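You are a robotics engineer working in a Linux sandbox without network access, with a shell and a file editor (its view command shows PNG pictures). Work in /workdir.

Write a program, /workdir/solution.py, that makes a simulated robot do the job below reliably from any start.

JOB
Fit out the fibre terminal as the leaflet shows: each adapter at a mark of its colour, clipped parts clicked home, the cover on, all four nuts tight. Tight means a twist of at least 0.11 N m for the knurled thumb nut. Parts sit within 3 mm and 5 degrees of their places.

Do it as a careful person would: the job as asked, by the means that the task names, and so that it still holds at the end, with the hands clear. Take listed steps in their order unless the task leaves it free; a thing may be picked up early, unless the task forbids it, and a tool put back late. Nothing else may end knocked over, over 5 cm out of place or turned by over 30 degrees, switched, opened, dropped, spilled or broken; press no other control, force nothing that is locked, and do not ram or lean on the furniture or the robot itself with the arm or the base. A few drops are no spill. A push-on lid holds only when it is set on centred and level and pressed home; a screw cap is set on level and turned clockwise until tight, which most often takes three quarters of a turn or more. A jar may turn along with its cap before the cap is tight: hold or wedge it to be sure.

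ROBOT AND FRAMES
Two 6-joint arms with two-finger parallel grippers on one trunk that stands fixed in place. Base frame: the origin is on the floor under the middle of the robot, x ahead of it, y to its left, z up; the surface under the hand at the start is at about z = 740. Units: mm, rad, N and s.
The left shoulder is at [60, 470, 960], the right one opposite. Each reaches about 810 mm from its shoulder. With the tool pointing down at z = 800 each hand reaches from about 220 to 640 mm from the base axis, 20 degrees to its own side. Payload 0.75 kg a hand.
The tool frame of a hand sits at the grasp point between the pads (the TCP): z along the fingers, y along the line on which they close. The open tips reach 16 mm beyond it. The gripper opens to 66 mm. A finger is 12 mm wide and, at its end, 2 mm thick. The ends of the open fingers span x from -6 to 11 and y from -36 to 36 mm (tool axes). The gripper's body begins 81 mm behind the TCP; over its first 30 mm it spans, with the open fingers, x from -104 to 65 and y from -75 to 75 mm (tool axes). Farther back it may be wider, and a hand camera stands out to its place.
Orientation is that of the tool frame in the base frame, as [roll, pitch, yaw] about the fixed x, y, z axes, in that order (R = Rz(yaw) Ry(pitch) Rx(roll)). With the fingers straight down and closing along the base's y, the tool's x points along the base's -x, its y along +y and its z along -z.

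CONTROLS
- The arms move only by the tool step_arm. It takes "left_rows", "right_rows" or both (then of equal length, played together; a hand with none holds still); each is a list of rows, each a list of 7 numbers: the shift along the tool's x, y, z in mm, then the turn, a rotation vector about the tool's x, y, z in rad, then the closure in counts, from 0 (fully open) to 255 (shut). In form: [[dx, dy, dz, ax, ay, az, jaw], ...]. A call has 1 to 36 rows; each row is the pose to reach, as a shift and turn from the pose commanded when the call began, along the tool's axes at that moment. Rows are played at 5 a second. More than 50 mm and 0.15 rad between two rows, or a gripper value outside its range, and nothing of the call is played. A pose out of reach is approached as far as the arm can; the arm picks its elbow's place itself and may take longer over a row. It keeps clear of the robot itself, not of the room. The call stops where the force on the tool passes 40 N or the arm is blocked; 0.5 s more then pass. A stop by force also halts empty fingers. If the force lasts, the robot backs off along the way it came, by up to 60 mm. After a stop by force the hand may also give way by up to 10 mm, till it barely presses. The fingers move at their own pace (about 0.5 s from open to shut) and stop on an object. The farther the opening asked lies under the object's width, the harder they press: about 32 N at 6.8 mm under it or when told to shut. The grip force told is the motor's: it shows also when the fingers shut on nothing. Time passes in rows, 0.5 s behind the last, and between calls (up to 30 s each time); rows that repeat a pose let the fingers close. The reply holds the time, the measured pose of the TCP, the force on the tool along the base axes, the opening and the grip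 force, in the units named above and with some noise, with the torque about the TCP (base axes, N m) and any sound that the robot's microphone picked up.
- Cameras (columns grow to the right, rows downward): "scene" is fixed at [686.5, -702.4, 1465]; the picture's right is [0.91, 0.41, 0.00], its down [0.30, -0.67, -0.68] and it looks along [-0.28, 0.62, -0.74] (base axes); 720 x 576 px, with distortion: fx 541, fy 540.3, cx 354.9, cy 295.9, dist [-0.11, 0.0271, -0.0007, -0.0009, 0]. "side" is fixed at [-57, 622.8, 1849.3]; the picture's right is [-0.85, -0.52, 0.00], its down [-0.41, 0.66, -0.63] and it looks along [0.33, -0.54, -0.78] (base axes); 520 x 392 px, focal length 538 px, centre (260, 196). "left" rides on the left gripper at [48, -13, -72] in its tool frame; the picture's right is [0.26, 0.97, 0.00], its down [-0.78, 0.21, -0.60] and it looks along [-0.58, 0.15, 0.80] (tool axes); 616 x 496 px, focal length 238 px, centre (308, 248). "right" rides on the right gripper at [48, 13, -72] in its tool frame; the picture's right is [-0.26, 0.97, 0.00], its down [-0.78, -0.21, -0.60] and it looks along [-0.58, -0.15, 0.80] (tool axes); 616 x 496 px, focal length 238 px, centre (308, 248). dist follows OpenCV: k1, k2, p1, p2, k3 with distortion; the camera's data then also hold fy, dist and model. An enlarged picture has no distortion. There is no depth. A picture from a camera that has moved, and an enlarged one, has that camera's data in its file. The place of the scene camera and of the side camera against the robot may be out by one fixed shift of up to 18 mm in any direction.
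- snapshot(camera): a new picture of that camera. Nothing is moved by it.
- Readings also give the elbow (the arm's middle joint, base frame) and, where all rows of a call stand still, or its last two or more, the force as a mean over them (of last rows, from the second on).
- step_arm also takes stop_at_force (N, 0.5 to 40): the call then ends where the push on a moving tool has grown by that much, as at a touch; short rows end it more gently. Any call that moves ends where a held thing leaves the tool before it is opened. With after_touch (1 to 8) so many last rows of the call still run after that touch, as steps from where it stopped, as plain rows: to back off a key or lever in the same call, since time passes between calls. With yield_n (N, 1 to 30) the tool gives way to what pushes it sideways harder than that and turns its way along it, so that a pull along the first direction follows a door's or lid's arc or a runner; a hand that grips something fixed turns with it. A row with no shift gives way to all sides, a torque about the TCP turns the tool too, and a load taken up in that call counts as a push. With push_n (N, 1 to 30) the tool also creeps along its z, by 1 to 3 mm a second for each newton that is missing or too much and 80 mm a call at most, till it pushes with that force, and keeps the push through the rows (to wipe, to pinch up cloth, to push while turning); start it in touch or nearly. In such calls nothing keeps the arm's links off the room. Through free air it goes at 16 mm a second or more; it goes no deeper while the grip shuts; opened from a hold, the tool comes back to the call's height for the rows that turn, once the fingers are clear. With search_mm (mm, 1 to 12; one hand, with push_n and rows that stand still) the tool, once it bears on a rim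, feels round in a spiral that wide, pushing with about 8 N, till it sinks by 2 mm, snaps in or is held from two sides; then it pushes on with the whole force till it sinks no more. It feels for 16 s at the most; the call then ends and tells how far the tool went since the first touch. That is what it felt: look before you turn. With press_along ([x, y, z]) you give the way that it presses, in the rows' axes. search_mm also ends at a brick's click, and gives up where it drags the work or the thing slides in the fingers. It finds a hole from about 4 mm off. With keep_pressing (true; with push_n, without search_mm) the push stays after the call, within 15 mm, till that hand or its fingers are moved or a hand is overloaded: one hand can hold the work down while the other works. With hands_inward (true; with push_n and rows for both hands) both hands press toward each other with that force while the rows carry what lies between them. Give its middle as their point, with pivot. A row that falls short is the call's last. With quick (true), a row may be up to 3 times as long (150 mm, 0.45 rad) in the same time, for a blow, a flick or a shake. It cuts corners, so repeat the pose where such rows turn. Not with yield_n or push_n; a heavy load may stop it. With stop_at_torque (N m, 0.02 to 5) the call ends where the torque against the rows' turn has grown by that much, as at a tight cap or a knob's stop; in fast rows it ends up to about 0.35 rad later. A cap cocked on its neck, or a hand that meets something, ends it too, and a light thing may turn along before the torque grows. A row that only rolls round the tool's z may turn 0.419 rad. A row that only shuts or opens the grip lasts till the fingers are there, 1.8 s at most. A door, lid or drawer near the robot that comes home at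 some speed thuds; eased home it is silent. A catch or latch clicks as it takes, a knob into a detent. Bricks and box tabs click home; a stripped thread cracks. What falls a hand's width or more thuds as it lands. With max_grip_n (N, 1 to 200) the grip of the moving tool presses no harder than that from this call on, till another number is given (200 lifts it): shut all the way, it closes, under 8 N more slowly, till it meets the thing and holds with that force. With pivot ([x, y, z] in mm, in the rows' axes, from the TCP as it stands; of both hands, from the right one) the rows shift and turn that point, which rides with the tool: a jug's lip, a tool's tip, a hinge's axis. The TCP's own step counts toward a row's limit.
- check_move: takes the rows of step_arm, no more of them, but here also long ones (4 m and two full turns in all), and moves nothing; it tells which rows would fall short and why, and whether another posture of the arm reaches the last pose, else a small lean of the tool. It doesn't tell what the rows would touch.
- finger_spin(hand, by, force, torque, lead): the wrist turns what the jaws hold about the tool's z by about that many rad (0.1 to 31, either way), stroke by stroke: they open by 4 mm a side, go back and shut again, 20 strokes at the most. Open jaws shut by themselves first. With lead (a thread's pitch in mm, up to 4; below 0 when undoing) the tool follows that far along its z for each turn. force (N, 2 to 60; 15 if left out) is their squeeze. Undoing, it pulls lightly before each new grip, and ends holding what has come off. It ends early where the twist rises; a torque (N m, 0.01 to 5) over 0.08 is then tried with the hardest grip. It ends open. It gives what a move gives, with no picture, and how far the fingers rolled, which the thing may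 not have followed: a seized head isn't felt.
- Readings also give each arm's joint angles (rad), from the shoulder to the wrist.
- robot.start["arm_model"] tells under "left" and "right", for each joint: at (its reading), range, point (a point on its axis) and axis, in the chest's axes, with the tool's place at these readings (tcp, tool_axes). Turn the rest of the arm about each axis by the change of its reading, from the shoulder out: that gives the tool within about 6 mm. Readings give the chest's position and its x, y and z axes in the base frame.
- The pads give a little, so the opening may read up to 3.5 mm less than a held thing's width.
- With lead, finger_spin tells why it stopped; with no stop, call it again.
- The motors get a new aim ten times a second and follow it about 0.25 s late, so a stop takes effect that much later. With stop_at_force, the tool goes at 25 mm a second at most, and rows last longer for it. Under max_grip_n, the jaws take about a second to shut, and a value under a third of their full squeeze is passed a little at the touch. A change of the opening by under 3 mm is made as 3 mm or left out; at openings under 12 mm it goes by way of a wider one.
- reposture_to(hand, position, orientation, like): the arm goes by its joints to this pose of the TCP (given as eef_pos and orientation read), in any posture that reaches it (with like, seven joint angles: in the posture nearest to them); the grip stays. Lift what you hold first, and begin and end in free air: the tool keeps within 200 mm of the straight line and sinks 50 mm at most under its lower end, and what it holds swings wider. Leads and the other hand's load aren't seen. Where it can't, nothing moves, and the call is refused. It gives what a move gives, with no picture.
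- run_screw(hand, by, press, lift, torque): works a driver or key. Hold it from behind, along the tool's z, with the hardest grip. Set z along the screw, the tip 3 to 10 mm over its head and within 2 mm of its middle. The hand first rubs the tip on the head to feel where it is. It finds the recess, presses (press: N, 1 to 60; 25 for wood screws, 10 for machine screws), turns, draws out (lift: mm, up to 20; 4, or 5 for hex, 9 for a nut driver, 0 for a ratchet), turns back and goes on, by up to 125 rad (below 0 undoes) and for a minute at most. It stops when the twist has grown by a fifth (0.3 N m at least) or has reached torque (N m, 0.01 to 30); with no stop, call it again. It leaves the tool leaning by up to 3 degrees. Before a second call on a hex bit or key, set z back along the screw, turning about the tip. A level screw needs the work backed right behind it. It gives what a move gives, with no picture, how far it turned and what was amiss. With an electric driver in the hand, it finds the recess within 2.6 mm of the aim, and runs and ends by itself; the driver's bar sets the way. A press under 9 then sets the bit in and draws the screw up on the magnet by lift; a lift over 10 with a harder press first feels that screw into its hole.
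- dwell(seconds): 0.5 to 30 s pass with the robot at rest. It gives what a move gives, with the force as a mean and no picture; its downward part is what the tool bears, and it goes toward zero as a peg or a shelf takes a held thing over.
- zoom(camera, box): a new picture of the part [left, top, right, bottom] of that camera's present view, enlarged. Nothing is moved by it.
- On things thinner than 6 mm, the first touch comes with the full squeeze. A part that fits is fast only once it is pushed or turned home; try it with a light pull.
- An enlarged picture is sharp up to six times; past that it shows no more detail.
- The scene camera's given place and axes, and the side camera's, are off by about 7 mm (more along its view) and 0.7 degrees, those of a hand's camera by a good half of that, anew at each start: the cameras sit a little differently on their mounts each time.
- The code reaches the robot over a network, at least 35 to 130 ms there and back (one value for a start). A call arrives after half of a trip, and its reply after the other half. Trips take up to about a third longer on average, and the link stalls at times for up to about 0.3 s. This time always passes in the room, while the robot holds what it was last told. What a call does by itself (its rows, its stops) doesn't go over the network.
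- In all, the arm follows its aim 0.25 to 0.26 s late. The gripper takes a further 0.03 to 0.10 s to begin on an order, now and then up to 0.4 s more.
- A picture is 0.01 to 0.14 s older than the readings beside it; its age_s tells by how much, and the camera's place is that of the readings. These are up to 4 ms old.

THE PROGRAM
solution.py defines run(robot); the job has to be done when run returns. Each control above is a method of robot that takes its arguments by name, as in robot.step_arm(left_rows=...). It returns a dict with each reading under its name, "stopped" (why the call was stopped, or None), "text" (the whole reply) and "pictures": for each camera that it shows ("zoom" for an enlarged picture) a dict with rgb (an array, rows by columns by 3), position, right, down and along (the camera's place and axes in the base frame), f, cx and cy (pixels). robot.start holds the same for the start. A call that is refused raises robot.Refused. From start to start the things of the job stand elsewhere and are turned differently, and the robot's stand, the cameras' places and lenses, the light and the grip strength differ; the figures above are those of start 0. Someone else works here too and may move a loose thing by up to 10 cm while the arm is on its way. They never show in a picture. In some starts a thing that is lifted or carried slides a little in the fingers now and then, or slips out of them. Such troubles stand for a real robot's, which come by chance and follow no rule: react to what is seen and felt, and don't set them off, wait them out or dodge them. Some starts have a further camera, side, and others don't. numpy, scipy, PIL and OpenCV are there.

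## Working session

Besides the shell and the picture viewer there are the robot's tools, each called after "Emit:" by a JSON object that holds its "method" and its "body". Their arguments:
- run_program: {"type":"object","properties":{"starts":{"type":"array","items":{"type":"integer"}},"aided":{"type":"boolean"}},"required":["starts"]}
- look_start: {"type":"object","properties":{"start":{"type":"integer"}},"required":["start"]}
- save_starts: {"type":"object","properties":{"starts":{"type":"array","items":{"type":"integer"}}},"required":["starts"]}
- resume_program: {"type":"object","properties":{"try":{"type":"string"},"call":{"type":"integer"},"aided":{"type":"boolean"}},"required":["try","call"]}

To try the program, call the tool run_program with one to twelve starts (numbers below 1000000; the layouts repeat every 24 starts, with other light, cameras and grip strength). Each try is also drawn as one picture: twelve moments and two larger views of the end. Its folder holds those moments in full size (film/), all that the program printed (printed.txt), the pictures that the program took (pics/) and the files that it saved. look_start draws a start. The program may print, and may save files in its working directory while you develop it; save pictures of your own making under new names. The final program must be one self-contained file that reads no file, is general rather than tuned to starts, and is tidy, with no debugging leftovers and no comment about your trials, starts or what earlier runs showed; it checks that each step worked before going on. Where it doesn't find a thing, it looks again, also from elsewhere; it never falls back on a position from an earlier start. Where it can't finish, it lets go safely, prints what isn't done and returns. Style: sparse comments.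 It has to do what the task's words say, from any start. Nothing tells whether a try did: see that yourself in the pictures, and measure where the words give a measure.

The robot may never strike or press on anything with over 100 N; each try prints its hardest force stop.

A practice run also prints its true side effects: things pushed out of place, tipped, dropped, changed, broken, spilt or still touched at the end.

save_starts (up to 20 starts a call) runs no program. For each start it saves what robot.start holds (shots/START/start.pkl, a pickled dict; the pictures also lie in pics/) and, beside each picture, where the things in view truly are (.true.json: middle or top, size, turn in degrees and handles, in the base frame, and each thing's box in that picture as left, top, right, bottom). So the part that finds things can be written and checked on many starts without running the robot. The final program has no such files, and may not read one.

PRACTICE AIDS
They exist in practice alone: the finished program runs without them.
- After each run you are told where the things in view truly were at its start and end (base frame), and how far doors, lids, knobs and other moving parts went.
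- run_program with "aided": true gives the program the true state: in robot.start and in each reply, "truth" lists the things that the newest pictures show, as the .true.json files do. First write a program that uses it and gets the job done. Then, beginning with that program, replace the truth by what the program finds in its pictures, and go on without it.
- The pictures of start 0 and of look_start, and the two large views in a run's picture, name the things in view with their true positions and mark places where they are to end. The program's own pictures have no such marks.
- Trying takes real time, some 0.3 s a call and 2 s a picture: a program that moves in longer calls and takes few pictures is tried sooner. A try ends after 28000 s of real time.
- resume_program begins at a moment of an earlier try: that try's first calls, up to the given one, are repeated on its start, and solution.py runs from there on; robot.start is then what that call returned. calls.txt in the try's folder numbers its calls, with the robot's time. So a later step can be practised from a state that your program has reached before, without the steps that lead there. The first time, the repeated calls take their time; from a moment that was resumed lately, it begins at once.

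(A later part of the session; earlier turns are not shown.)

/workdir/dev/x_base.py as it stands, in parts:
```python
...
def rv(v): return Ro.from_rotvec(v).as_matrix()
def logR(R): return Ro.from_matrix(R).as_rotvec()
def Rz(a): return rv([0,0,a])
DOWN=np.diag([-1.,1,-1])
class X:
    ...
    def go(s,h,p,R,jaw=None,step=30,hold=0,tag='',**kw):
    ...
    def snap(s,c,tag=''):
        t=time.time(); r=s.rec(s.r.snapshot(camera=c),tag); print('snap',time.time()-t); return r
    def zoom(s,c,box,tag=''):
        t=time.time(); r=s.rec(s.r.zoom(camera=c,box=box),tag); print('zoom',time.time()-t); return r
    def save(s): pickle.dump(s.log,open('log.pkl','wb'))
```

```bash
cd /workdir; ls runs/004_start3; grep -v -e ^snap -e ^zoom runs/004_start3/printed.txt | cut -c1-150 | head -112; grep -e ^zoom runs/004_start3/printed.txt | head -3
cat > dev/mont.py <<'E'
import sys,cv2,numpy as np
def mont(ims,out,cols=3,w=616,labels=None):
    t=[]
    for k,im in enumerate(ims):
        h=int(w*496/616); s=min(w/im.shape[1],h/im.shape[0])
        a=cv2.resize(im,None,fx=s,fy=s,interpolation=cv2.INTER_AREA); c=np.zeros((h,w,3),np.uint8); c[:a.shape[0],:a.shape[1]]=a[:h,:w]
        if labels: cv2.putText(c,str(labels[k]),(4,16),0,0.5,(0,255,255),1,cv2.LINE_AA)
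        t.append(c)
    while len(t)%cols: t.append(t[0]*0)
    cv2.imwrite(out,np.vstack([np.hstack(t[i:i+cols]) for i in range(0,len(t),cols)]))
if __name__=='__main__':
    f=sys.argv[4:]
    mont([cv2.imread(x) for x in f],sys.argv[1],int(sys.argv[2]),int(sys.argv[3]),[x.split('/')[-1] for x in f])
E
ls runs/004_start3/pics | grep png | tr '\n' ' '; python3 dev/mont.py /tmp/m.png 3 616 $(ls runs/004_start3/pics/*_right.png | sed -n '2p;4p;6p;8p;12p;13p;14p;17p;20p')
```

```text
calls.txt
film
film.png
log.pkl
pics
printed.txt
solution.py
/workdir/runs/004_start3 ['.link', 'solution.py', 'printed.txt', 'pics'] True 2
 left t 2.6 real 1.36 cmd [ 300.  330. 1000.] err [ 0.8 -1.6 -0.2] [-0.4  0.1  0. ] F [5.3, -4.9, 1.2] op 66.0 None []
time_s: 2.6
left_eef_pos: [300.8, 328.4, 999.8]
left_orientation: [-3.135, -0.002, -3.141]
left_contact_force: [5.3, -4.9, 1.2]
left_torque: [0.14, 0.03, 0.03]
left_opening: 66.0
left_gripper_force: 0.1
left_joint angles: [0.527, -0.241, 0.0, 2.033, 0.007, 1.349, 0.525]
left_elbow: [47.9, 477.1, 1265.8]
right_eef_pos: [428.1, -338.5, 1002.8]
right_orientation: [-3.136, -0.017, -3.138]
right_contact_force: [3.0, 0.7, 0.9]
right_torque: [-0.08, 0.07, 0.0]
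right_opening: 66.0
right_gripper_force: 0.0
right_joint angles: [0.342, 0.131, 0.0, 1.597, 0.0, 1.431, 0.339]
right_elbow: [153.1, -437.0, 1250.1]
left joints allow a turn about the tool's z of: [3.491, -2.443]
chest position: [-0.0, -0.0, 960.1]
chest axes: [[1.0, 0.0, 0.0], [0.0, 1.0, 0.0], [0.0, 0.0, 1.0]]
 right t 5.0 real 1.20 cmd [ 461. -176.  900.] err [ 0.2 -3.2 -0.2] [-0.4  0.4  0.1] F [-8.3, -8.6, -0.4] op 66.0 None []
 right t 6.7 real 0.69 cmd [ 501. -176.  860.] err [-2.9 -1.5  0.2] [-0.5  0.5 -0.2] F [-11.3, -7.3, 0.6] op 66.0 None []
 right t 9.1 real 0.95 cmd [ 481. -156.  860.] err [ 1.2 -3.  -7. ] [-0.7  0.4 -0.6] F [5.8, 4.5, -1.9] op 66.0 None []
 right t 11.5 real 1.05 cmd [ 461. -156.  870.] err [ 1.9 -3.5 -8.7] [-0.9  0.7 -0.7] F [10.7, 8.7, -2.3] op 66.0 None []
 right t 13.9 real 1.02 cmd [ 431. -156.  860.] err [ 1.9 -2.8 -7.6] [-0.9  0.6 -0.6] F [8.4, 6.6, -2.6] op 66.0 None []
 right t 16.4 real 1.01 cmd [ 421. -176.  860.] err [-0.9  0.4 -6.7] [-0.7  0.4  0.1] F [9.0, 9.2, -2.2] op 66.0 None []
 right t 19.8 real 1.70 cmd [ 461. -206.  830.] err [-1.9  0.6  1. ] [-0.4  0.   0.4] F [-8.4, -5.1, 1.5] op 66.0 None []
 right t 23.4 real 1.63 cmd [ 481. -226.  830.] err [-2.4  0.8  0.7] [-0.2  0.2  0.7] F [-9.5, -6.2, 1.0] op 66.0 None []
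 right t 25.9 real 0.92 cmd [ 491. -206.  860.] err [ 0.4 -3.8  0.2] [-0.4  0.3  0. ] F [-6.0, -4.7, 0.3] op 66.0 None []
 right t 28.3 real 1.02 cmd [ 461. -216.  860.] err [ 1.3 -2.5 -6.9] [-0.7  0.6 -0. ] F [6.0, 3.8, -2.9] op 66.0 None []
 right t 32.0 real 1.91 cmd [ 481. -126.  820.] err [ 1.  -4.1 -0.1] [-0.6  0.  -0.8] F [-10.9, -9.7, 0.5] op 66.0 None []
 right t 34.2 real 0.92 cmd [ 461. -176.  950.] err [ 1.4  2.6 -8.4] [-0.9  0.6 -0.2] F [11.2, 9.0, -0.5] op 66.0 None []
1.00 times; it has an f, cx and cy of its own
 right t 36.4 real 0.79 cmd [ 420. -200.  850.] err [ 3.3 -2.3 -4.8] [-0.7  0.4 -0.2] F [8.6, 4.8, -1.6] op 66.0 None []
 right t 37.2 real 0.40 cmd [ 421. -200.  850.] err [ 2.2 -2.2 -4.8] [-0.7  0.4 -0.2] F [6.1, 3.9, -2.0] op 66.0 None []
 right t 38.0 real 0.40 cmd [ 422. -200.  850.] err [ 1.2 -2.2 -4.8] [-0.7  0.4 -0.2] F [3.8, 2.3, -1.8] op 66.0 None []
 right t 38.8 real 0.40 cmd [ 423. -200.  850.] err [ 0.1 -2.3 -4.7] [-0.7  0.4 -0.2] F [1.3, 0.8, -3.3] op 66.0 None []
 right t 39.6 real 0.40 cmd [ 424. -200.  850.] err [-1.2 -2.5 -4.6] [-0.8  0.5 -0.2] F [-4.0, -2.1, -2.7] op 66.0 None []
 right t 40.4 real 1.04 cmd [ 425. -200.  850.] err [-1.6 -1.9 -3.5] [-0.7  0.4 -0.2] F [-5.8, -3.3, -1.8] op 66.0 None []
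 right t 41.2 real 0.38 cmd [ 426. -200.  850.] err [-2.5 -1.8 -3.3] [-0.7  0.4 -0.2] F [-5.1, -3.0, -1.9] op 66.0 None []
 right t 42.0 real 0.39 cmd [ 427. -200.  850.] err [-2.3 -0.9 -2. ] [-0.6  0.3 -0.2] F [-6.4, -4.1, -0.6] op 66.0 None []
 right t 42.9 real 0.38 cmd [ 428. -200.  850.] err [-2.8 -0.7 -1.4] [-0.5  0.2 -0.2] F [-7.3, -3.4, 0.1] op 66.0 None []
 right t 43.7 real 0.37 cmd [ 427. -200.  850.] err [-1.6 -0.6 -1.2] [-0.5  0.2 -0.2] F [-7.5, -4.1, -0.1] op 66.0 None []
 right t 44.5 real 0.39 cmd [ 426. -200.  850.] err [-0.3 -0.4 -1.2] [-0.5  0.1 -0.2] F [-0.6, -0.5, 0.8] op 66.0 None []
 right t 45.3 real 0.40 cmd [ 425. -200.  850.] err [ 0.8  0.1 -1.1] [-0.4  0.  -0.2] F [3.2, 2.6, 0.0] op 66.0 None []
 right t 46.1 real 1.04 cmd [ 424. -200.  850.] err [ 1.8  0.  -1.2] [-0.4  0.  -0.2] F [3.7, 2.5, 0.9] op 66.0 None []
 right t 46.9 real 0.38 cmd [ 423. -200.  850.] err [ 1.8 -1.2 -2.3] [-0.5  0.2 -0.2] F [6.8, 4.6, -0.7] op 66.0 None []
 right t 47.7 real 0.39 cmd [ 422. -200.  850.] err [ 2.3 -1.6 -3.3] [-0.6  0.3 -0.2] F [6.7, 4.6, -1.1] op 66.0 None []
 right t 48.6 real 0.41 cmd [ 421. -200.  850.] err [ 2.  -2.3 -4.9] [-0.6  0.3 -0.2] F [8.0, 5.8, -2.1] op 66.0 None []
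 right t 49.4 real 0.37 cmd [ 420. -200.  850.] err [ 2.9 -2.3 -4.9] [-0.6  0.3 -0.2] F [7.3, 4.3, -1.8] op 66.0 None []
 right t 50.2 real 0.37 cmd [ 419. -200.  850.] err [ 3.  -2.9 -5.7] [-0.7  0.5 -0.2] F [9.7, 6.1, -2.2] op 66.0 None []
 right t 51.1 real 0.38 cmd [ 418. -200.  850.] err [ 2.5 -2.8 -6.4] [-0.8  0.5 -0.2] F [8.4, 6.1, -3.1] op 66.0 None []
 right t 51.9 real 1.02 cmd [ 417. -200.  850.] err [ 2.8 -3.3 -5.7] [-0.8  0.5 -0.2] F [9.1, 5.8, -2.7] op 66.0 None []
 right t 52.7 real 0.38 cmd [ 416. -200.  850.] err [ 2.4 -3.3 -5.4] [-0.8  0.5 -0.2] F [10.7, 6.5, -2.5] op 66.0 None []
 right t 53.5 real 0.38 cmd [ 417. -200.  850.] err [ 1.3 -3.2 -5.3] [-0.8  0.5 -0.2] F [5.3, 2.6, -3.6] op 66.0 None []
 right t 54.4 real 0.40 cmd [ 418. -200.  850.] err [ 0.3 -3.2 -5.2] [-0.8  0.5 -0.2] F [3.5, 2.3, -3.0] op 66.0 None []
 right t 55.2 real 0.37 cmd [ 419. -200.  850.] err [-0.8 -3.2 -5.1] [-0.8  0.5 -0.2] F [0.8, 0.0, -3.2] op 66.0 None []
 right t 56.0 real 0.39 cmd [ 420. -200.  850.] err [-1.8 -3.1 -4.9] [-0.8  0.5 -0.2] F [-3.3, -2.4, -3.0] op 66.0 None []
 right t 56.8 real 0.38 cmd [ 420. -199.  850.] err [-0.9 -3.3 -3.7] [-0.7  0.4 -0.2] F [-4.2, -3.1, -1.9] op 66.0 None []
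 right t 57.6 real 1.01 cmd [ 420. -198.  850.] err [-0.4 -3.7 -3. ] [-0.7  0.4 -0.2] F [-4.6, -5.3, -0.9] op 66.0 None []
 right t 58.4 real 0.38 cmd [ 420. -197.  850.] err [ 0.  -4.3 -2.5] [-0.6  0.3 -0.2] F [-5.0, -4.1, -1.1] op 66.0 None []
 right t 59.2 real 0.39 cmd [ 420. -196.  850.] err [-0.1 -4.9 -2.2] [-0.6  0.3 -0.2] F [-4.4, -5.2, -0.7] op 66.0 None []
 right t 60.1 real 0.41 cmd [ 420. -195.  850.] err [ 0.1 -4.9 -1.3] [-0.6  0.2 -0.2] F [-5.7, -5.7, -0.2] op 66.0 None []
 right t 60.9 real 0.38 cmd [ 420. -194.  850.] err [ 0.6 -4.   0.2] [-0.5  0.1 -0.2] F [-6.7, -5.9, 0.8] op 66.0 None []
 right t 61.7 real 0.38 cmd [ 420. -193.  850.] err [ 0.7 -4.9  0.2] [-0.5  0.1 -0.2] F [-7.4, -5.9, 0.7] op 66.0 None []
 right t 62.5 real 0.39 cmd [ 420. -192.  850.] err [ 1.  -4.9  0.8] [-0.4  0.  -0.2] F [-7.5, -6.7, 0.4] op 66.0 None []
 right t 63.3 real 1.01 cmd [ 420. -193.  850.] err [ 1.1 -3.8  0.8] [-0.4  0.  -0.2] F [-6.6, -5.8, 0.3] op 66.0 None []
 right t 64.1 real 0.40 cmd [ 420. -194.  850.] err [ 1.1 -2.7  0.8] [-0.4  0.  -0.2] F [-1.6, -1.9, 1.0] op 66.0 None []
 right t 64.9 real 0.40 cmd [ 420. -195.  850.] err [ 1.4 -1.4  0.8] [-0.3 -0.1 -0.2] F [0.0, 0.9, 1.2] op 66.0 None []
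 right t 65.7 real 0.41 cmd [ 420. -196.  850.] err [ 1.4 -0.5  0.7] [-0.3 -0.1 -0.2] F [0.5, 2.0, 0.5] op 66.0 None []
 right t 66.5 real 0.39 cmd [ 420. -197.  850.] err [1.2 0.4 0.5] [-0.3 -0.1 -0.2] F [4.6, 4.1, 0.3] op 66.0 None []
 right t 67.3 real 0.40 cmd [ 420. -198.  850.] err [ 0.8  0.7 -0.3] [-0.4  0.  -0.2] F [4.3, 4.2, 0.1] op 66.0 None []
 right t 68.2 real 0.37 cmd [ 420. -199.  850.] err [ 0.6  1.5 -0.5] [-0.4  0.  -0.1] F [4.9, 4.8, 0.3] op 66.0 None []
 right t 69.0 real 1.02 cmd [ 420. -200.  850.] err [ 0.1  1.1 -1.9] [-0.5  0.1 -0.1] F [5.6, 5.5, 0.2] op 66.0 None []
 right t 69.8 real 0.39 cmd [ 420. -201.  850.] err [ 0.2  1.7 -2. ] [-0.5  0.1 -0.1] F [5.4, 6.4, -1.3] op 66.0 None []
 right t 70.6 real 0.38 cmd [ 420. -202.  850.] err [-0.1  1.7 -3. ] [-0.5  0.2 -0.1] F [6.5, 5.4, -0.6] op 66.0 None []
 right t 71.4 real 0.39 cmd [ 420. -203.  850.] err [ 0.3  1.5 -3.4] [-0.5  0.2 -0.2] F [5.8, 5.2, -1.2] op 66.0 None []
 right t 72.2 real 0.44 cmd [ 420. -204.  850.] err [-0.2  1.1 -4.2] [-0.6  0.4 -0.1] F [7.0, 6.3, -1.5] op 66.0 None []
 right t 73.0 real 0.45 cmd [ 420. -203.  850.] err [-0.2 -0.1 -4.2] [-0.7  0.4 -0.2] F [5.5, 4.8, -1.8] op 66.0 None []
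 right t 73.8 real 0.40 cmd [ 420. -202.  850.] err [-0.2 -1.1 -4.1] [-0.7  0.4 -0.2] F [3.0, 2.3, -3.2] op 66.0 None []
 right t 74.7 real 1.09 cmd [ 420. -201.  850.] err [-0.2 -2.1 -4. ] [-0.7  0.4 -0.2] F [1.8, 2.2, -1.6] op 66.0 None []
 right t 75.5 real 0.42 cmd [ 420. -200.  850.] err [-0.2 -3.1 -4. ] [-0.6  0.4 -0.2] F [-2.1, -1.6, -1.2] op 66.0 None []
 right t 76.3 real 0.48 cmd [ 420. -200.  851.] err [-0.6 -3.4 -4.8] [-0.7  0.5 -0.2] F [-2.5, -1.1, -1.7] op 66.0 None []
 right t 77.1 real 0.43 cmd [ 420. -200.  852.] err [-1.  -3.7 -5.7] [-0.9  0.6 -0.2] F [-2.9, -2.3, -1.9] op 66.0 None []
 right t 77.9 real 0.43 cmd [ 420. -200.  853.] err [-1.2 -3.8 -6.5] [-0.9  0.7 -0.2] F [0.6, -0.9, -3.7] op 66.0 None []
 right t 78.7 real 0.42 cmd [ 420. -200.  854.] err [-1.8 -4.5 -7.5] [-1.   0.8 -0.2] F [-1.1, -0.2, -4.0] op 66.0 None []
 right t 79.5 real 0.43 cmd [ 420. -200.  855.] err [-1.6 -4.4 -8.1] [-1.   0.8 -0.2] F [-1.5, -1.3, -4.1] op 66.0 None []
 right t 80.3 real 1.08 cmd [ 420. -200.  856.] err [-1.3 -4.1 -8. ] [-1.   0.9 -0.2] F [-1.7, -2.0, -5.3] op 66.0 None []
 right t 81.1 real 0.42 cmd [ 420. -200.  857.] err [-1.3 -4.1 -8.8] [-1.   0.9 -0.2] F [0.9, 0.9, -4.2] op 66.0 None []
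 right t 81.9 real 0.44 cmd [ 420. -200.  858.] err [-1.7 -4.4 -9.5] [-1.1  1.  -0.2] F [0.1, 0.3, -4.5] op 66.0 None []
 right t 82.7 real 0.41 cmd [ 420. -200.  857.] err [-1.6 -4.  -8.1] [-1.1  1.  -0.2] F [0.7, 1.0, -4.3] op 66.0 None []
 right t 83.6 real 0.39 cmd [ 420. -200.  856.] err [-1.1 -3.6 -6.9] [-1.   0.8 -0.2] F [0.9, -0.9, -3.7] op 66.0 None []
 right t 84.4 real 0.41 cmd [ 420. -200.  855.] err [-0.5 -3.4 -5.8] [-0.9  0.7 -0.2] F [0.4, -0.6, -1.8] op 66.0 None []
 right t 85.2 real 0.45 cmd [ 420. -200.  854.] err [-0.2 -2.7 -4.6] [-0.8  0.5 -0.2] F [2.8, 2.7, -1.9] op 66.0 None []
 right t 86.0 real 1.08 cmd [ 420. -200.  853.] err [ 0.  -2.5 -3.5] [-0.7  0.5 -0.2] F [0.7, 0.2, -0.5] op 66.0 None []
 right t 86.8 real 0.41 cmd [ 420. -200.  852.] err [ 0.7 -1.9 -2.7] [-0.6  0.3 -0.2] F [2.3, 1.9, -1.0] op 66.0 None []
 right t 87.6 real 0.40 cmd [ 420. -200.  851.] err [ 1.  -1.6 -1.7] [-0.5  0.2 -0.1] F [2.5, 1.2, -0.7] op 66.0 None []
 right t 88.4 real 0.43 cmd [ 420. -200.  850.] err [ 1.5 -1.4 -0.5] [-0.4  0.  -0.1] F [3.8, 3.5, 0.8] op 66.0 None []
 right t 89.2 real 0.42 cmd [ 420. -200.  849.] err [ 1.8 -1.1  0.4] [-0.3 -0.1 -0.1] F [3.9, 1.2, 0.2] op 66.0 None []
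 right t 90.0 real 0.43 cmd [ 420. -200.  848.] err [ 2.4 -0.8  1.4] [-0.2 -0.2 -0.1] F [3.7, 2.7, 1.9] op 66.0 None []
 right t 90.8 real 0.43 cmd [ 420. -200.  847.] err [ 2.7 -0.5  2.3] [-0.1 -0.3 -0.1] F [2.1, 2.0, 2.1] op 66.0 None []
 right t 91.7 real 1.09 cmd [ 420. -200.  846.] err [ 2.9 -0.3  3.2] [-0.1 -0.4 -0.1] F [-0.1, -0.1, 3.0] op 66.0 None []
 right t 92.5 real 0.47 cmd [ 420. -200.  847.] err [ 2.8 -0.4  2.1] [-0.1 -0.4 -0.1] F [1.5, 1.5, 2.1] op 66.0 None []
 right t 93.3 real 0.38 cmd [ 420. -200.  848.] err [ 2.3 -0.8  1. ] [-0.2 -0.2 -0.1] F [1.9, 1.1, 0.1] op 66.0 None []
 right t 94.1 real 0.38 cmd [ 420. -200.  849.] err [ 1.7 -1.4 -0.2] [-0.3 -0.1 -0.1] F [1.6, 1.4, 0.3] op 66.0 None []
 right t 94.9 real 0.38 cmd [ 420. -200.  850.] err [ 1.6 -1.5 -1.2] [-0.3 -0.1 -0.1] F [1.3, 0.4, -0.2] op 66.0 None []
 right t 96.3 real 0.59 cmd [ 420. -200.  850.] err [ 1.5 -1.5 -1.3] [-0.3 -0.1 -0.1] F [1.8, 0.9, -1.0] op 66.0 None []
 right t 98.1 real 0.66 cmd [ 420. -200.  850.] err [ 0.4 -1.7 -1.4] [-0.5  0.2 -0.2] F [-2.1, -1.7, -0.8] op 50.2 None []
 right t 99.8 real 0.64 cmd [ 420. -200.  850.] err [ 1.3 -1.1 -1.3] [-0.3  0.  -0.2] F [3.7, 2.4, -0.6] op 35.0 None []
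 right t 102.0 real 0.81 cmd [ 420. -200.  850.] err [ 0.3 -1.6 -1.3] [-0.5  0.3 -0.2] F [-2.1, -2.0, -0.7] op 25.1 None []
zoom 0.5913975238800049
zoom 0.5924899578094482
zoom 0.5989296436309814
000_left.png 000_right.png 000_scene.png 000_side.png 004_right.png 005_zoom.png 007_right.png 008_zoom.png 010_right.png 011_zoom.png 014_right.png 015_zoom.png 017_right.png 018_zoom.png 020_right.png 021_zoom.png 024_right.png 025_zoom.png 028_right.png 029_zoom.png 031_right.png 032_zoom.png 034_right.png 035_zoom.png 038_right.png 039_zoom.png 042_right.png 043_zoom.png 044_zoom.png 130_right.png 132_right.png 134_right.png 137_right.png 139_right.png 141_right.png 143_right.png 
```

View /tmp/m.png

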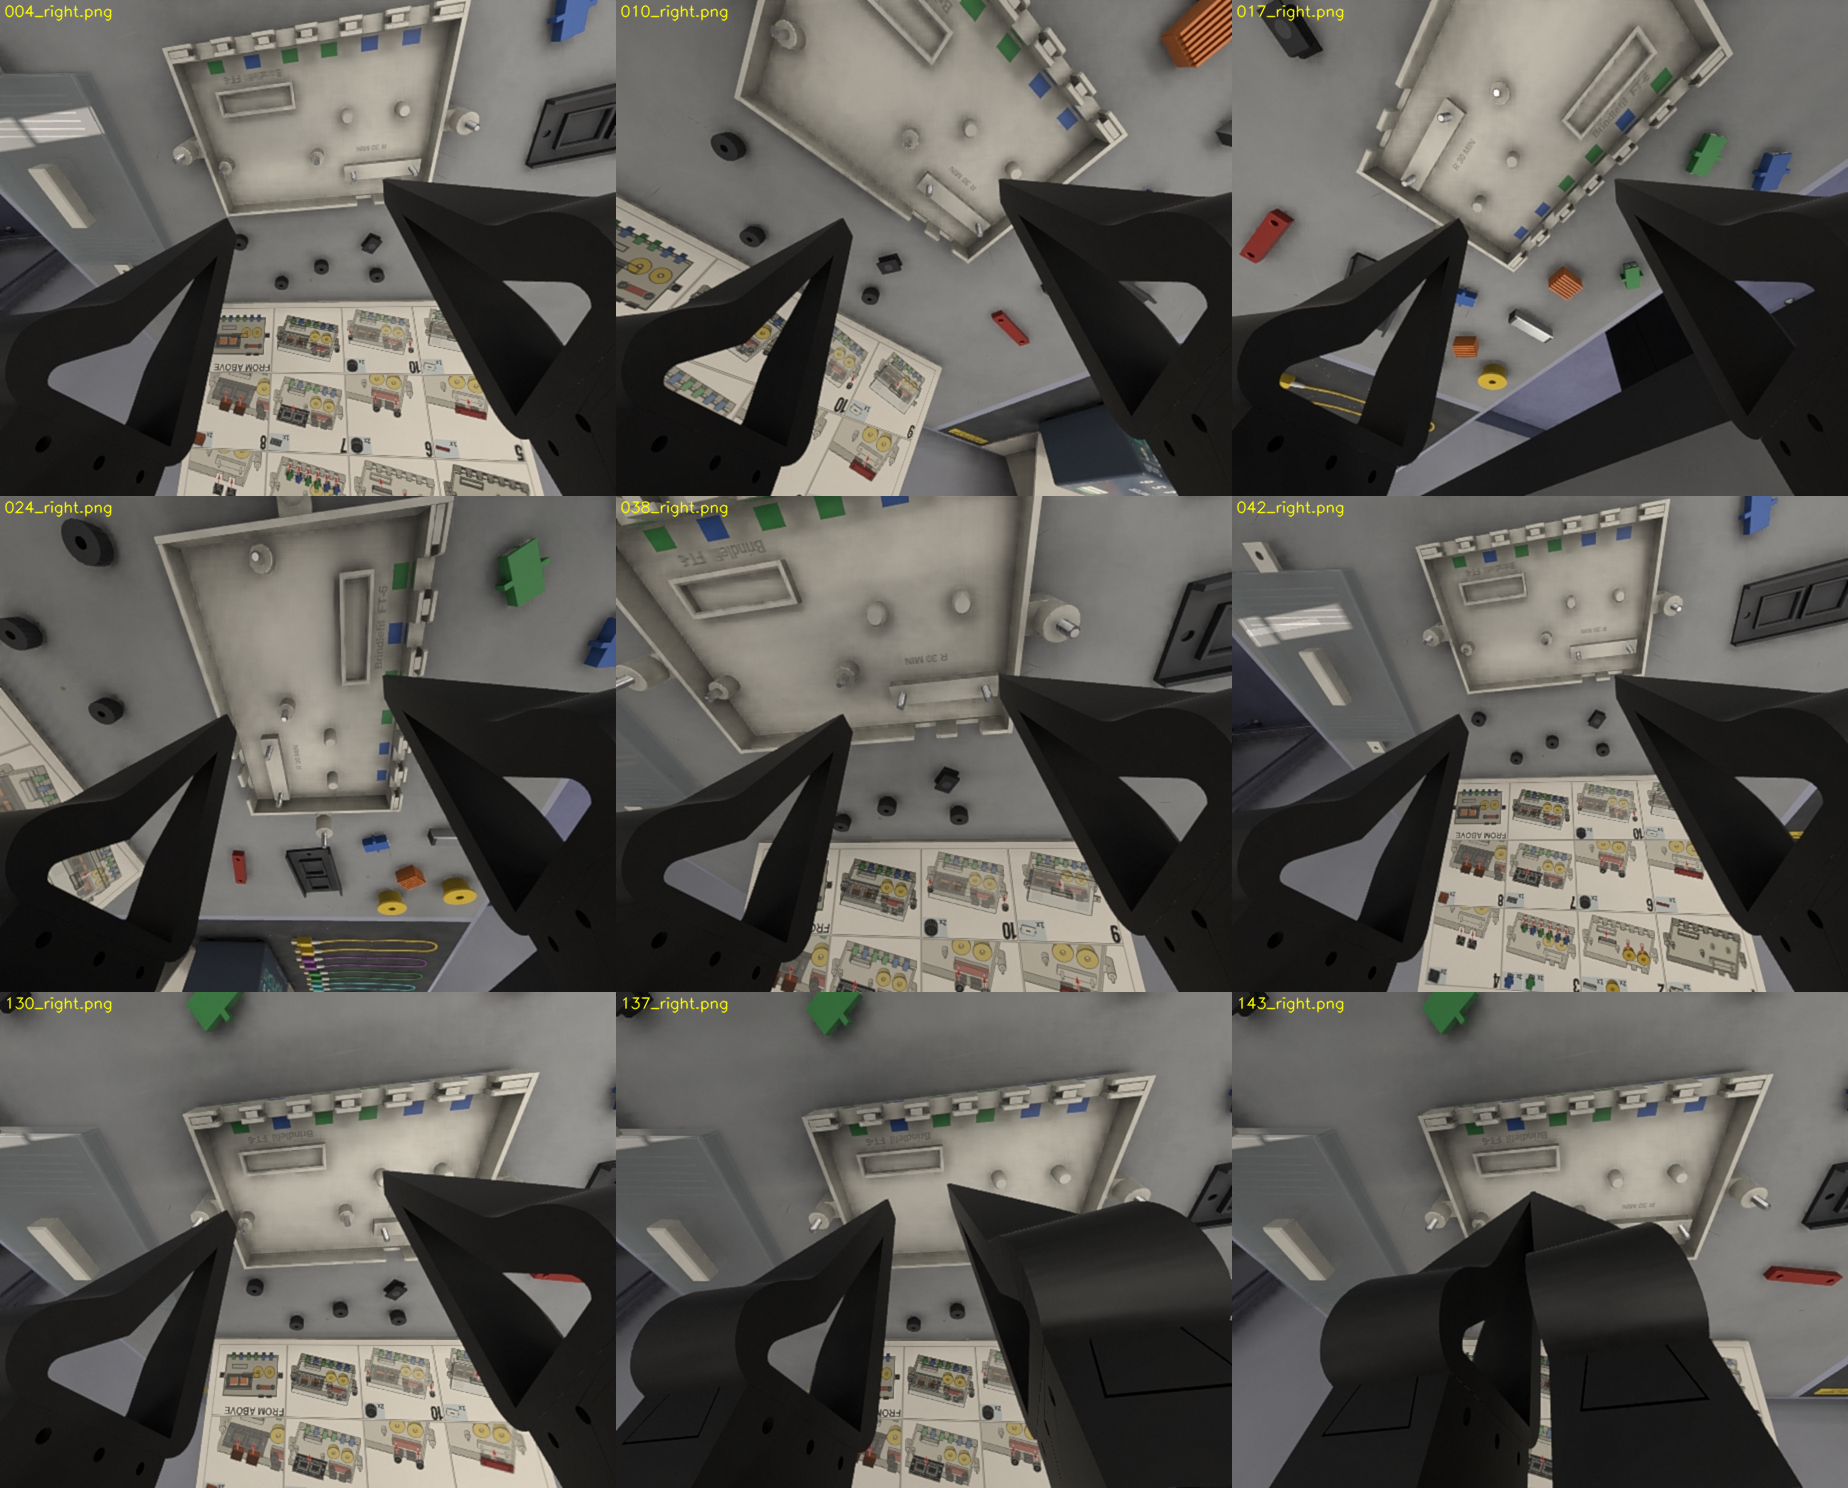

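```bash
cd /workdir; cat > dev/kin0.py <<'E'
import numpy as np, pickle
from scipy.spatial.transform import Rotation as Ro
from x_base import rv,logR
J=[0,1,3,4,5,6]
class Kin:
    def __init__(s,m):
        s.at=np.array(m['at'])[J]; s.P=np.array(m['point'])[J]+[0,0,960]; s.A=np.array(m['axis'])[J]; s.A/=np.linalg.norm(s.A,axis=1)[:,None]
        s.tcp=np.array(m['tcp'])+[0,0,960]; u,_,v=np.linalg.svd(np.array(m['tool_axes']).T); s.R=u@v
    def fk(s,q,jac=False):
        R=np.eye(3);t=np.zeros(3);ax=[];pt=[]
        for j in range(6):
            ax.append(R@s.A[j]);pt.append(R@s.P[j]+t)
            r=rv(s.A[j]*(q[j]-s.at[j])); t=t+R@(s.P[j]-r@s.P[j]); R=R@r
        p=R@s.tcp+t
        if jac:
            ax=np.array(ax);pt=np.array(pt)
            return p,R@s.R,np.vstack([np.cross(ax,p-pt).T,ax.T]),pt,ax
        return p,R@s.R
    def ik(s,p,R,q):
        q=q.copy()
        for i in range(30):
            a,B,Jm,_,_=s.fk(q,True); e=np.r_[p-a,logR(R@B.T)]
            q+=np.linalg.solve(Jm,e)
            if abs(e).max()<1e-6:break
        return q
E
cat > /tmp/a.py <<'E'
import sys; sys.path.insert(0,'/workdir/dev')
from kin0 import *
np.set_printoptions(suppress=True,linewidth=200,precision=1)
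st=pickle.load(open('/workdir/shots/3/start.pkl','rb'))
K=Kin(st['arm_model']['right'])
L=pickle.load(open('/workdir/runs/004_start3/log.pkl','rb'))
prev=None
for i,d in enumerate(L[1:]):
    if 'right_eef_pos' not in d or d['pictures']: continue
    q=np.array(d['right_joint angles'])[J]; p=np.array(d['right_eef_pos']); R=Ro.from_euler('xyz',d['right_orientation']).as_matrix()
    a,B=K.fk(q); qm=K.ik(p,R,q); qc=K.ik(*d['cmd']['right'],q)
    if prev is None: prev=(qm,qc)
    print(i,(a-p),'dcmd',(qc-prev[1])*1e3,'dq',(qm-prev[0])*1e3,'err',(qm-qc)*1e3)
    prev=(qm,qc)
print(L[2].keys(), L[2]['text'])
E
python3 /tmp/a.py | sed -n '1,40p;62,76p;85,100p' | tr -s ' '
```

```text
0 [-0.1 -0.1 -0. ] dcmd [0. 0. 0. 0. 0. 0.] dq [0. 0. 0. 0. 0. 0.] err [-4.9 0.9 -0.7 -1.3 9.4 -6.2]
3 [ 0.2 0.4 -0.1] dcmd [ -44.6 164. -154.1 -0. -9.9 -44.6] dq [ -38.2 159.9 -147.9 -0.9 -9.2 -32.8] err [ 1.5 -3.3 5.4 -2.2 10.1 5.7]
6 [-0.2 0.1 -0.3] dcmd [ 52.9 -18.2 33.6 -0.6 -15.2 -746.9] dq [ 47.7 0.4 24.4 -4.3 -23.6 -744.1] err [-3.8 15.4 -3.8 -5.9 1.7 8.4]
9 [ 0.5 -0.3 0.5] dcmd [ 23.6 -69.8 91.6 -0.5 -22.1 -746.2] dq [ 21.5 -62.8 85.8 0.5 -16.8 -747.4] err [-5.9 22.4 -9.6 -5. 7. 7.2]
12 [ 0.1 0.2 -0.2] dcmd [ 38.1 -64.9 151.5 -0.2 -87.1 -791.7] dq [ 39.3 -65.4 150. -1.1 -85.8 -790.9] err [ -4.7 21.9 -11.1 -5.8 8.3 8.1]
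15 [ 0.1 0.1 -0.2] dcmd [ -18.9 -63.4 111.2 0.2 -48.3 -719. ] dq [ -10.3 -68.3 117.7 0.7 -55.4 -722.4] err [ 3.9 17.1 -4.6 -5.3 1.2 4.7]
18 [-0.7 -0.4 -0.2] dcmd [-101.3 91.1 -49.4 -0.1 -40.8 1428.8] dq [ -99.7 71.3 -43.4 -1.1 -36.1 1425.1] err [ 5.5 -2.8 1.3 -6.3 5.8 1. ]
21 [ 0.2 -0.4 0.1] dcmd [ -57.2 19.6 -35.9 1.2 16.5 1512.3] dq [ -58.1 18.8 -33.4 5.6 14.7 1504.2] err [ 4.6 -3.5 3.9 -1.9 4.1 -7.1]
24 [ 0.4 -0.3 -0.2] dcmd [ 24.3 16.5 -140. 0.3 122.9 824.2] dq [ 14.4 19.6 -143.8 -1.9 127.2 827.1] err [-5.3 -0.4 0.1 -4.1 8.3 -4.2]
27 [-0.1 -0.1 -0.2] dcmd [ 15.1 -99.6 177. -0.1 -78. 785.1] dq [ 16.4 -80.2 169.2 -1. -82.1 788.1] err [-4. 19. -7.8 -5. 4.2 -1.2]
30 [ 0.1 -0.1 -0.7] dcmd [ 120.5 293.3 -396.5 -0.1 104.2 -1449.4] dq [ 120.4 272.7 -385.2 -3.7 104.9 -1435.8] err [-4. -1.6 3.6 -8.6 4.9 12.4]
33 [ 0.3 -0.4 -0.1] dcmd [ -52.4 -308. 107.3 -0. 200.8 -52.3] dq [ -43.5 -277.2 83. 2.6 205.6 -55.5] err [ 4.9 29.1 -20.7 -6. 9.7 9.2]
37 [0.2 0.1 0. ] dcmd [ 10.9 -42.6 426.7 0.1 -384.1 10.7] dq [ 0.1 -52.6 432.6 -0.8 -385. 2.5] err [ -5.9 19.2 -14.8 -6.8 8.8 1.1]
38 [-0.3 -0.4 -0.5] dcmd [-1.3 2.3 -4. -0. 1.7 -1.3] dq [ 0.3 -0.1 0.1 0. -0. 0.3] err [ -4.2 16.8 -10.7 -6.8 7.1 2.7]
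39 [-0.8 0.3 -0.5] dcmd [-1.3 2.3 -4. -0. 1.7 -1.3] dq [ 0. 0. -0. 0. 0. 0.] err [-2.9 14.5 -6.7 -6.8 5.4 4. ]
40 [-0.8 0.3 0.3] dcmd [-1.3 2.3 -4. -0. 1.7 -1.3] dq [-0. -0.6 0.6 -0. -0. -0. ] err [-1.6 11.6 -2.1 -6.8 3.6 5.3]
41 [-0.1 0.8 0.7] dcmd [-1.3 2.3 -4. -0. 1.7 -1.3] dq [-0.1 0.1 -0.5 0.5 2.6 -0.4] err [-0.4 9.4 1.4 -6.3 4.5 6.2]
42 [-0.2 0.6 0.7] dcmd [-1.3 2.3 -4. -0. 1.7 -1.3] dq [ 0.4 -0.7 -3.1 -0.4 1.5 0.7] err [ 1.3 6.4 2.4 -6.8 4.4 8.2]
43 [-0.3 0.5 0.5] dcmd [-1.3 2.3 -4. -0. 1.7 -1.3] dq [ 0. 0.1 -0.9 0. 0.8 0. ] err [ 2.7 4.1 5.5 -6.7 3.5 9.6]
44 [-0.5 0.4 0.5] dcmd [-1.3 2.3 -4.1 -0. 1.7 -1.3] dq [-0.2 0.6 -6. 0.5 2.6 -0.4] err [ 3.8 2.4 3.6 -6.3 4.4 10.5]
45 [0.4 0.1 0.7] dcmd [-1.3 2.3 -4.1 -0. 1.7 -1.3] dq [-0.7 -0.6 -1.2 1.1 -0.2 -1.3] err [ 4.4 -0.6 6.5 -5.1 2.5 10.5]
46 [-0.1 -0.3 -0.4] dcmd [ 1.3 -2.3 4.1 0. -1.7 1.3] dq [-0.1 0.3 -1.3 0. 1. -0.1] err [ 3. 2. 1.1 -5.1 5.2 9.1]
47 [-0.3 -0.4 -0.4] dcmd [ 1.3 -2.3 4.1 0. -1.7 1.3] dq [ 0.5 0.1 -0.2 -1.4 -1.5 1.2] err [ 2.2 4.5 -3.2 -6.5 5.4 8.9]
48 [-0.1 -0.6 -0.5] dcmd [ 1.3 -2.3 4. 0. -1.7 1.3] dq [ 0.6 -0.7 0.8 0.5 -2.9 0.4] err [ 1.4 6.1 -6.4 -6. 4.2 8. ]
49 [ 0.3 -0.3 -0.5] dcmd [ 1.3 -2.3 4. 0. -1.7 1.3] dq [-0.2 -0. 0.4 -0. -0.4 -0.2] err [ -0. 8.4 -10. -6.1 5.6 6.5]
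50 [0. 0. 0.3] dcmd [ 1.3 -2.3 4. 0. -1.7 1.3] dq [-1.2 -0. 4.3 0.9 0.1 -1.6] err [-2.5 10.7 -9.8 -5.2 7.4 3.6]
51 [0. 0. 0.5] dcmd [ 1.3 -2.3 4. 0. -1.7 1.3] dq [ 0.4 1. 2.2 -1.2 -1.1 1. ] err [ -3.4 14. -11.6 -6.3 8. 3.2]
52 [ 0.2 -0.1 0.3] dcmd [ 1.3 -2.3 4. 0. -1.7 1.3] dq [ 0.5 -1.5 8.8 -0. -7.3 0.5] err [-4.3 14.7 -6.7 -6.3 2.3 2.4]
53 [ 0.3 -0.1 0.3] dcmd [ 1.3 -2.3 4. 0. -1.7 1.3] dq [ 0.1 -0.2 0.4 0. -0.2 0.1] err [ -5.5 16.8 -10.3 -6.3 3.9 1.2]
54 [ 0. -0.4 0. ] dcmd [ 1.3 -2.3 4. 0. -1.7 1.3] dq [ 0. 0.3 2.6 0.2 0.7 -0.1] err [ -6.8 19.4 -11.7 -6.1 6.2 -0.2]
55 [-0.3 0.4 0.4] dcmd [ 1.3 -2.3 3.9 0. -1.7 1.3] dq [ 2.2 -1.3 5. -0.2 -2.3 2.3] err [ -5.9 20.4 -10.7 -6.3 5.6 0.8]
56 [-0.4 0.3 -0. ] dcmd [ 1.3 -2.3 3.9 0. -1.7 1.3] dq [ 0. -3.6 3.6 0. -0. 0. ] err [ -7.2 19.1 -11. -6.3 7.3 -0.5]
57 [-0. 0.1 0.2] dcmd [ 1.3 -2.3 3.9 0. -1.7 1.3] dq [ 1.9 -3.7 5.3 0. -1.6 1.9] err [-6.7 17.7 -9.6 -6.3 7.4 0. ]
58 [0.1 0. 0.1] dcmd [-1.3 2.3 -3.9 -0. 1.7 -1.3] dq [ 0.3 -0.2 0. 0. 0.2 0.3] err [-5. 15.2 -5.7 -6.3 5.9 1.7]
59 [ 0.1 0. -0. ] dcmd [-1.3 2.3 -3.9 -0. 1.7 -1.3] dq [-0. -0.2 -0.1 0. 0.3 -0. ] err [-3.7 12.7 -1.9 -6.3 4.5 3. ]
60 [-0.1 -0.2 -0.1] dcmd [-1.3 2.3 -3.9 -0. 1.7 -1.3] dq [ 0.1 -0.4 0.3 0. 0.1 0.1] err [-2.2 10. 2.4 -6.3 3. 4.5]
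61 [-0.1 -0.3 -0.3] dcmd [-1.3 2.3 -4. -0. 1.7 -1.3] dq [ 0.2 -0.2 -0.5 0. 0.7 0.2] err [-0.7 7.6 5.9 -6.3 1.9 6. ]
62 [ 0.2 -0.2 -0.2] dcmd [ 1.8 1.7 -3. 0. 1.3 1.8] dq [ 0.4 0.1 -4.9 -0.5 2.6 0.6] err [-2.1 6. 3.9 -6.7 3.2 4.8]
63 [ 0.2 -0.4 0.1] dcmd [ 1.8 1.7 -3. 0. 1.3 1.8] dq [ 0.4 1. -4.4 0. 3.4 0.4] err [-3.4 5.3 2.5 -6.7 5.4 3.4]
64 [ 0.4 -0.4 0.1] dcmd [ 1.8 1.7 -3. 0. 1.3 1.8] dq [ 0. -0.8 -0.5 0.4 -1.5 -0.2] err [-5.2 2.7 5. -6.3 2.7 1.5]
86 [-0.1 0.4 0.3] dcmd [ 0. -1.6 -1. -0. 2.6 0. ] dq [ 0.2 -0.2 -0.5 -0.4 3.4 0.4] err [-3.2 9.2 2.5 -5.4 3. 3. ]
87 [-0.3 0.2 0.2] dcmd [ 0. -1.6 -1. -0. 2.6 0. ] dq [ 0.8 -0.1 -0.2 -2. 2.9 1.8] err [-2.4 10.8 3.4 -7.4 3.2 4.8]
88 [-0.3 0.2 0. ] dcmd [ 0. -1.6 -1. -0. 2.6 0. ] dq [-0.4 -0. -0.7 1.4 2.3 -1.2] err [-2.8 12.4 3.7 -6. 2.9 3.7]
89 [-0.3 0.4 0.1] dcmd [ 0. -1.6 -1. -0. 2.7 0. ] dq [-0.3 -0.9 1.7 -0.5 2. -0.1] err [-3.1 13.1 6.4 -6.5 2.3 3.6]
90 [-0.3 0.5 0.2] dcmd [ 0. -1.6 -1. -0. 2.7 0. ] dq [-0.1 -0. -1.5 0. 1.5 -0.1] err [-3.2 14.6 6. -6.5 1.1 3.5]
91 [0.1 0.7 0.1] dcmd [ 0. -1.6 -1.1 -0. 2.7 0. ] dq [-0.4 0.3 -4.7 1.4 6. -1.1] err [-3.6 16.5 2.3 -5.1 4.5 2.4]
92 [-0.2 0.4 -0.1] dcmd [ 0. -1.6 -1.1 -0. 2.7 0. ] dq [-0. -0.3 -0.2 0. 0.5 -0. ] err [-3.6 17.8 3.2 -5.1 2.4 2.4]
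93 [-0.3 0.4 -0.4] dcmd [ 0. -1.6 -1.1 -0. 2.7 0. ] dq [ 0.2 -0.3 -0.6 -0.4 3.7 0.3] err [-3.4 19.1 3.7 -5.5 3.4 2.7]
94 [-0.1 0.2 -0.5] dcmd [-0. 1.6 1.1 0. -2.7 -0. ] dq [ 0.6 0.3 -2. 0. 1.7 0.6] err [-2.8 17.7 0.7 -5.5 7.8 3.3]
95 [0. 0.3 0.2] dcmd [-0. 1.6 1.1 0. -2.7 -0. ] dq [ 0.4 -1. 1. -0.9 -4.3 0.9] err [-2.4 15.1 0.6 -6.4 6.1 4.2]
96 [-0.2 0.3 0.1] dcmd [-0. 1.6 1.1 0. -2.7 -0. ] dq [-0.6 -0.1 -0.3 0.4 -2.4 -0.8] err [-3.1 13.4 -0.8 -6. 6.3 3.4]
97 [-0.1 -0. -0.1] dcmd [-0. 1.6 1. 0. -2.7 -0. ] dq [ 0.9 -0.5 0.1 -0.2 -3.2 1.1] err [-2.1 11.3 -1.8 -6.2 5.8 4.5]
98 [-0.3 -0.2 -0.2] dcmd [-0. 1.6 1. 0. -2.7 -0. ] dq [-0.3 0.3 -0.9 0.9 0. -0.7] err [-2.4 9.9 -3.7 -5.3 8.5 3.8]
99 [-0.3 -0.4 -0.1] dcmd [-0. 1.6 1. 0. -2.6 -0. ] dq [ 0.5 0.4 -0. -0.9 -4.8 1. ] err [-1.9 8.7 -4.7 -6.3 6.3 4.8]
100 [-0.2 -0.3 -0.1] dcmd [-0. 1.6 1. 0. -2.6 -0. ] dq [-0. -0.4 0.7 0.4 -3.1 -2.2] err [-1.9 6.7 -5. -5.8 5.9 2.5]
109 [0.1 0.8 0.2] dcmd [ 0. -1.7 -1. -0. 2.6 0. ] dq [-0. -0.4 0.7 -0. -0.3 -0. ] err [-2.6 3.7 -1.9 -5.6 -0.7 1.8]
110 [0.2 0.8 0.3] dcmd [0. 0. 0. 0. 0. 0.] dq [ 0.1 -0.1 0.5 -0. -0.4 0.1] err [-2.5 3.7 -1.4 -5.6 -1.2 1.9]
112 [0.2 0.2 0.4] dcmd [-0. -0. 0. 0. -0. -0.] dq [ 1.2 1. -1.3 -0.2 6.7 3.2] err [-1.3 4.7 -2.7 -5.8 5.6 5.2]
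114 [0.4 0.4 0.3] dcmd [ 0. 0. -0. -0. 0. 0.] dq [-0.7 0.2 -0.7 1.6 -4.3 -1.5] err [-2.1 4.8 -3.4 -4.2 1.3 3.6]
116 [0.1 0.4 0.3] dcmd [ 0. -0. 0. -0. 0. 0.] dq [ 0.5 0.5 -0.9 -0.2 6.8 0.6] err [-1.5 5.4 -4.2 -4.4 8.1 4.2]
118 [0.3 0.5 0.2] dcmd [-0. 0. -0. 0. 0. -0.] dq [-0.4 -0.9 1.2 1.1 -7.3 -0.9] err [-1.9 4.4 -3.1 -3.3 0.8 3.3]
120 [-0.2 0.1 -0.2] dcmd [ 0. -0. 0. -0. 0. 0.] dq [-0. 0.3 0.2 -4.2 -0.3 2.1] err [-1.9 4.8 -2.9 -7.5 0.5 5.4]
122 [-0. 0. -0.3] dcmd [-0. -0. 0. 0. -0. -0.] dq [ 0.8 -0.3 -0.3 -0.9 6.2 1.2] err [-1.1 4.5 -3.2 -8.3 6.6 6.6]
dict_keys(['stopped', 'text', 'taken', 'tag', 'cmd', 'pictures', 'state']) taken
```

```bash
cd /workdir; cat >> dev/x_base.py <<'E'
CAMP={'left':np.array([48,-13,-72.]),'right':np.array([48,13,-72.])}
def proj(p,X):
    d=np.atleast_2d(X)-p['position']; z=d@p['along']
    return np.c_[d@p['right']/z*p['f']+p['cx'],d@p['down']/z*p['f']+p['cy']],z
def closeup(x,h,T,yaw,size,z=815,ahead=-10,tag='',full=True):
    R=Rz(yaw)@DOWN; T=np.array(T,float)
    p=np.r_[T[:2],z]+R@[-ahead*-1,0,0]
    x.go(h,p,R,hold=1,tag=tag)
    pic=x.snap(h,tag)['pictures'][h]
    (uv,),(d,)=proj(pic,T); r=size/d*pic['f']
    b=[max(0,uv[0]-r*1.24),max(0,uv[1]-r),min(616,uv[0]+r*1.24),min(496,uv[1]+r)]
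    x.zoom(h,[int(v) for v in b],tag)
E
cat dev/x_base.py > solution.py; cat >> solution.py <<'E'
def run(robot):
    x=X(robot)
    x.go('left',[330,300,950],DOWN)
    for nm,T,sz,yaws in [('adapter',[344,-241,745],28,[0,1.2,2.4]),('grommet',[324,-354,746],25,[2.4,1.2,0,-1.2]),('cover',[486,-431,760],110,[-1.2,0,1.57]),('covertab',[376,-417,760],35,[1.57,0.6,-0.6]),('nut',[590,-230,747],35,[0.3]),
        ('front1',[395,-240,755],40,[0,1.57,3.0]),('front2',[395,-170,755],40,[3.0,1.57,0]),('front3',[395,-105,755],40,[0,1.57,3.0]),('cradle',[430,-220,750],45,[3.0,0]),('posts',[450,-120,750],45,[0,1.57]),('back',[515,-120,755],45,[0,1.57,3.0]),('stud',[461,-285,770],35,[3.0,1.2,-0.8]),('splitter',[326,-12,746],42,[0,1.0,2.2])]:
        for y in yaws: closeup(x,'right',T,y,sz,z=830 if nm[:2] in('fr','cr','po','ba','st','co') else 805,tag=nm)
    x.go('right',[330,-300,950],DOWN)
    for nm,T,sz,yaws in [('spool',[385,131,748],35,[0,-1.5]),('deck',[470,70,745],60,[-1.5,0,0.8]),('holder',[405,62,746],30,[0.8,-0.4,-1.6]),('holder',[335,50,746],30,[-1.6,0]),('clamp',[540,100,744],90,[-0.6])]:
        for y in yaws: closeup(x,'left',T,y,sz,z=810,tag=nm)
    x.save()
E
```

```text
(no output)
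```

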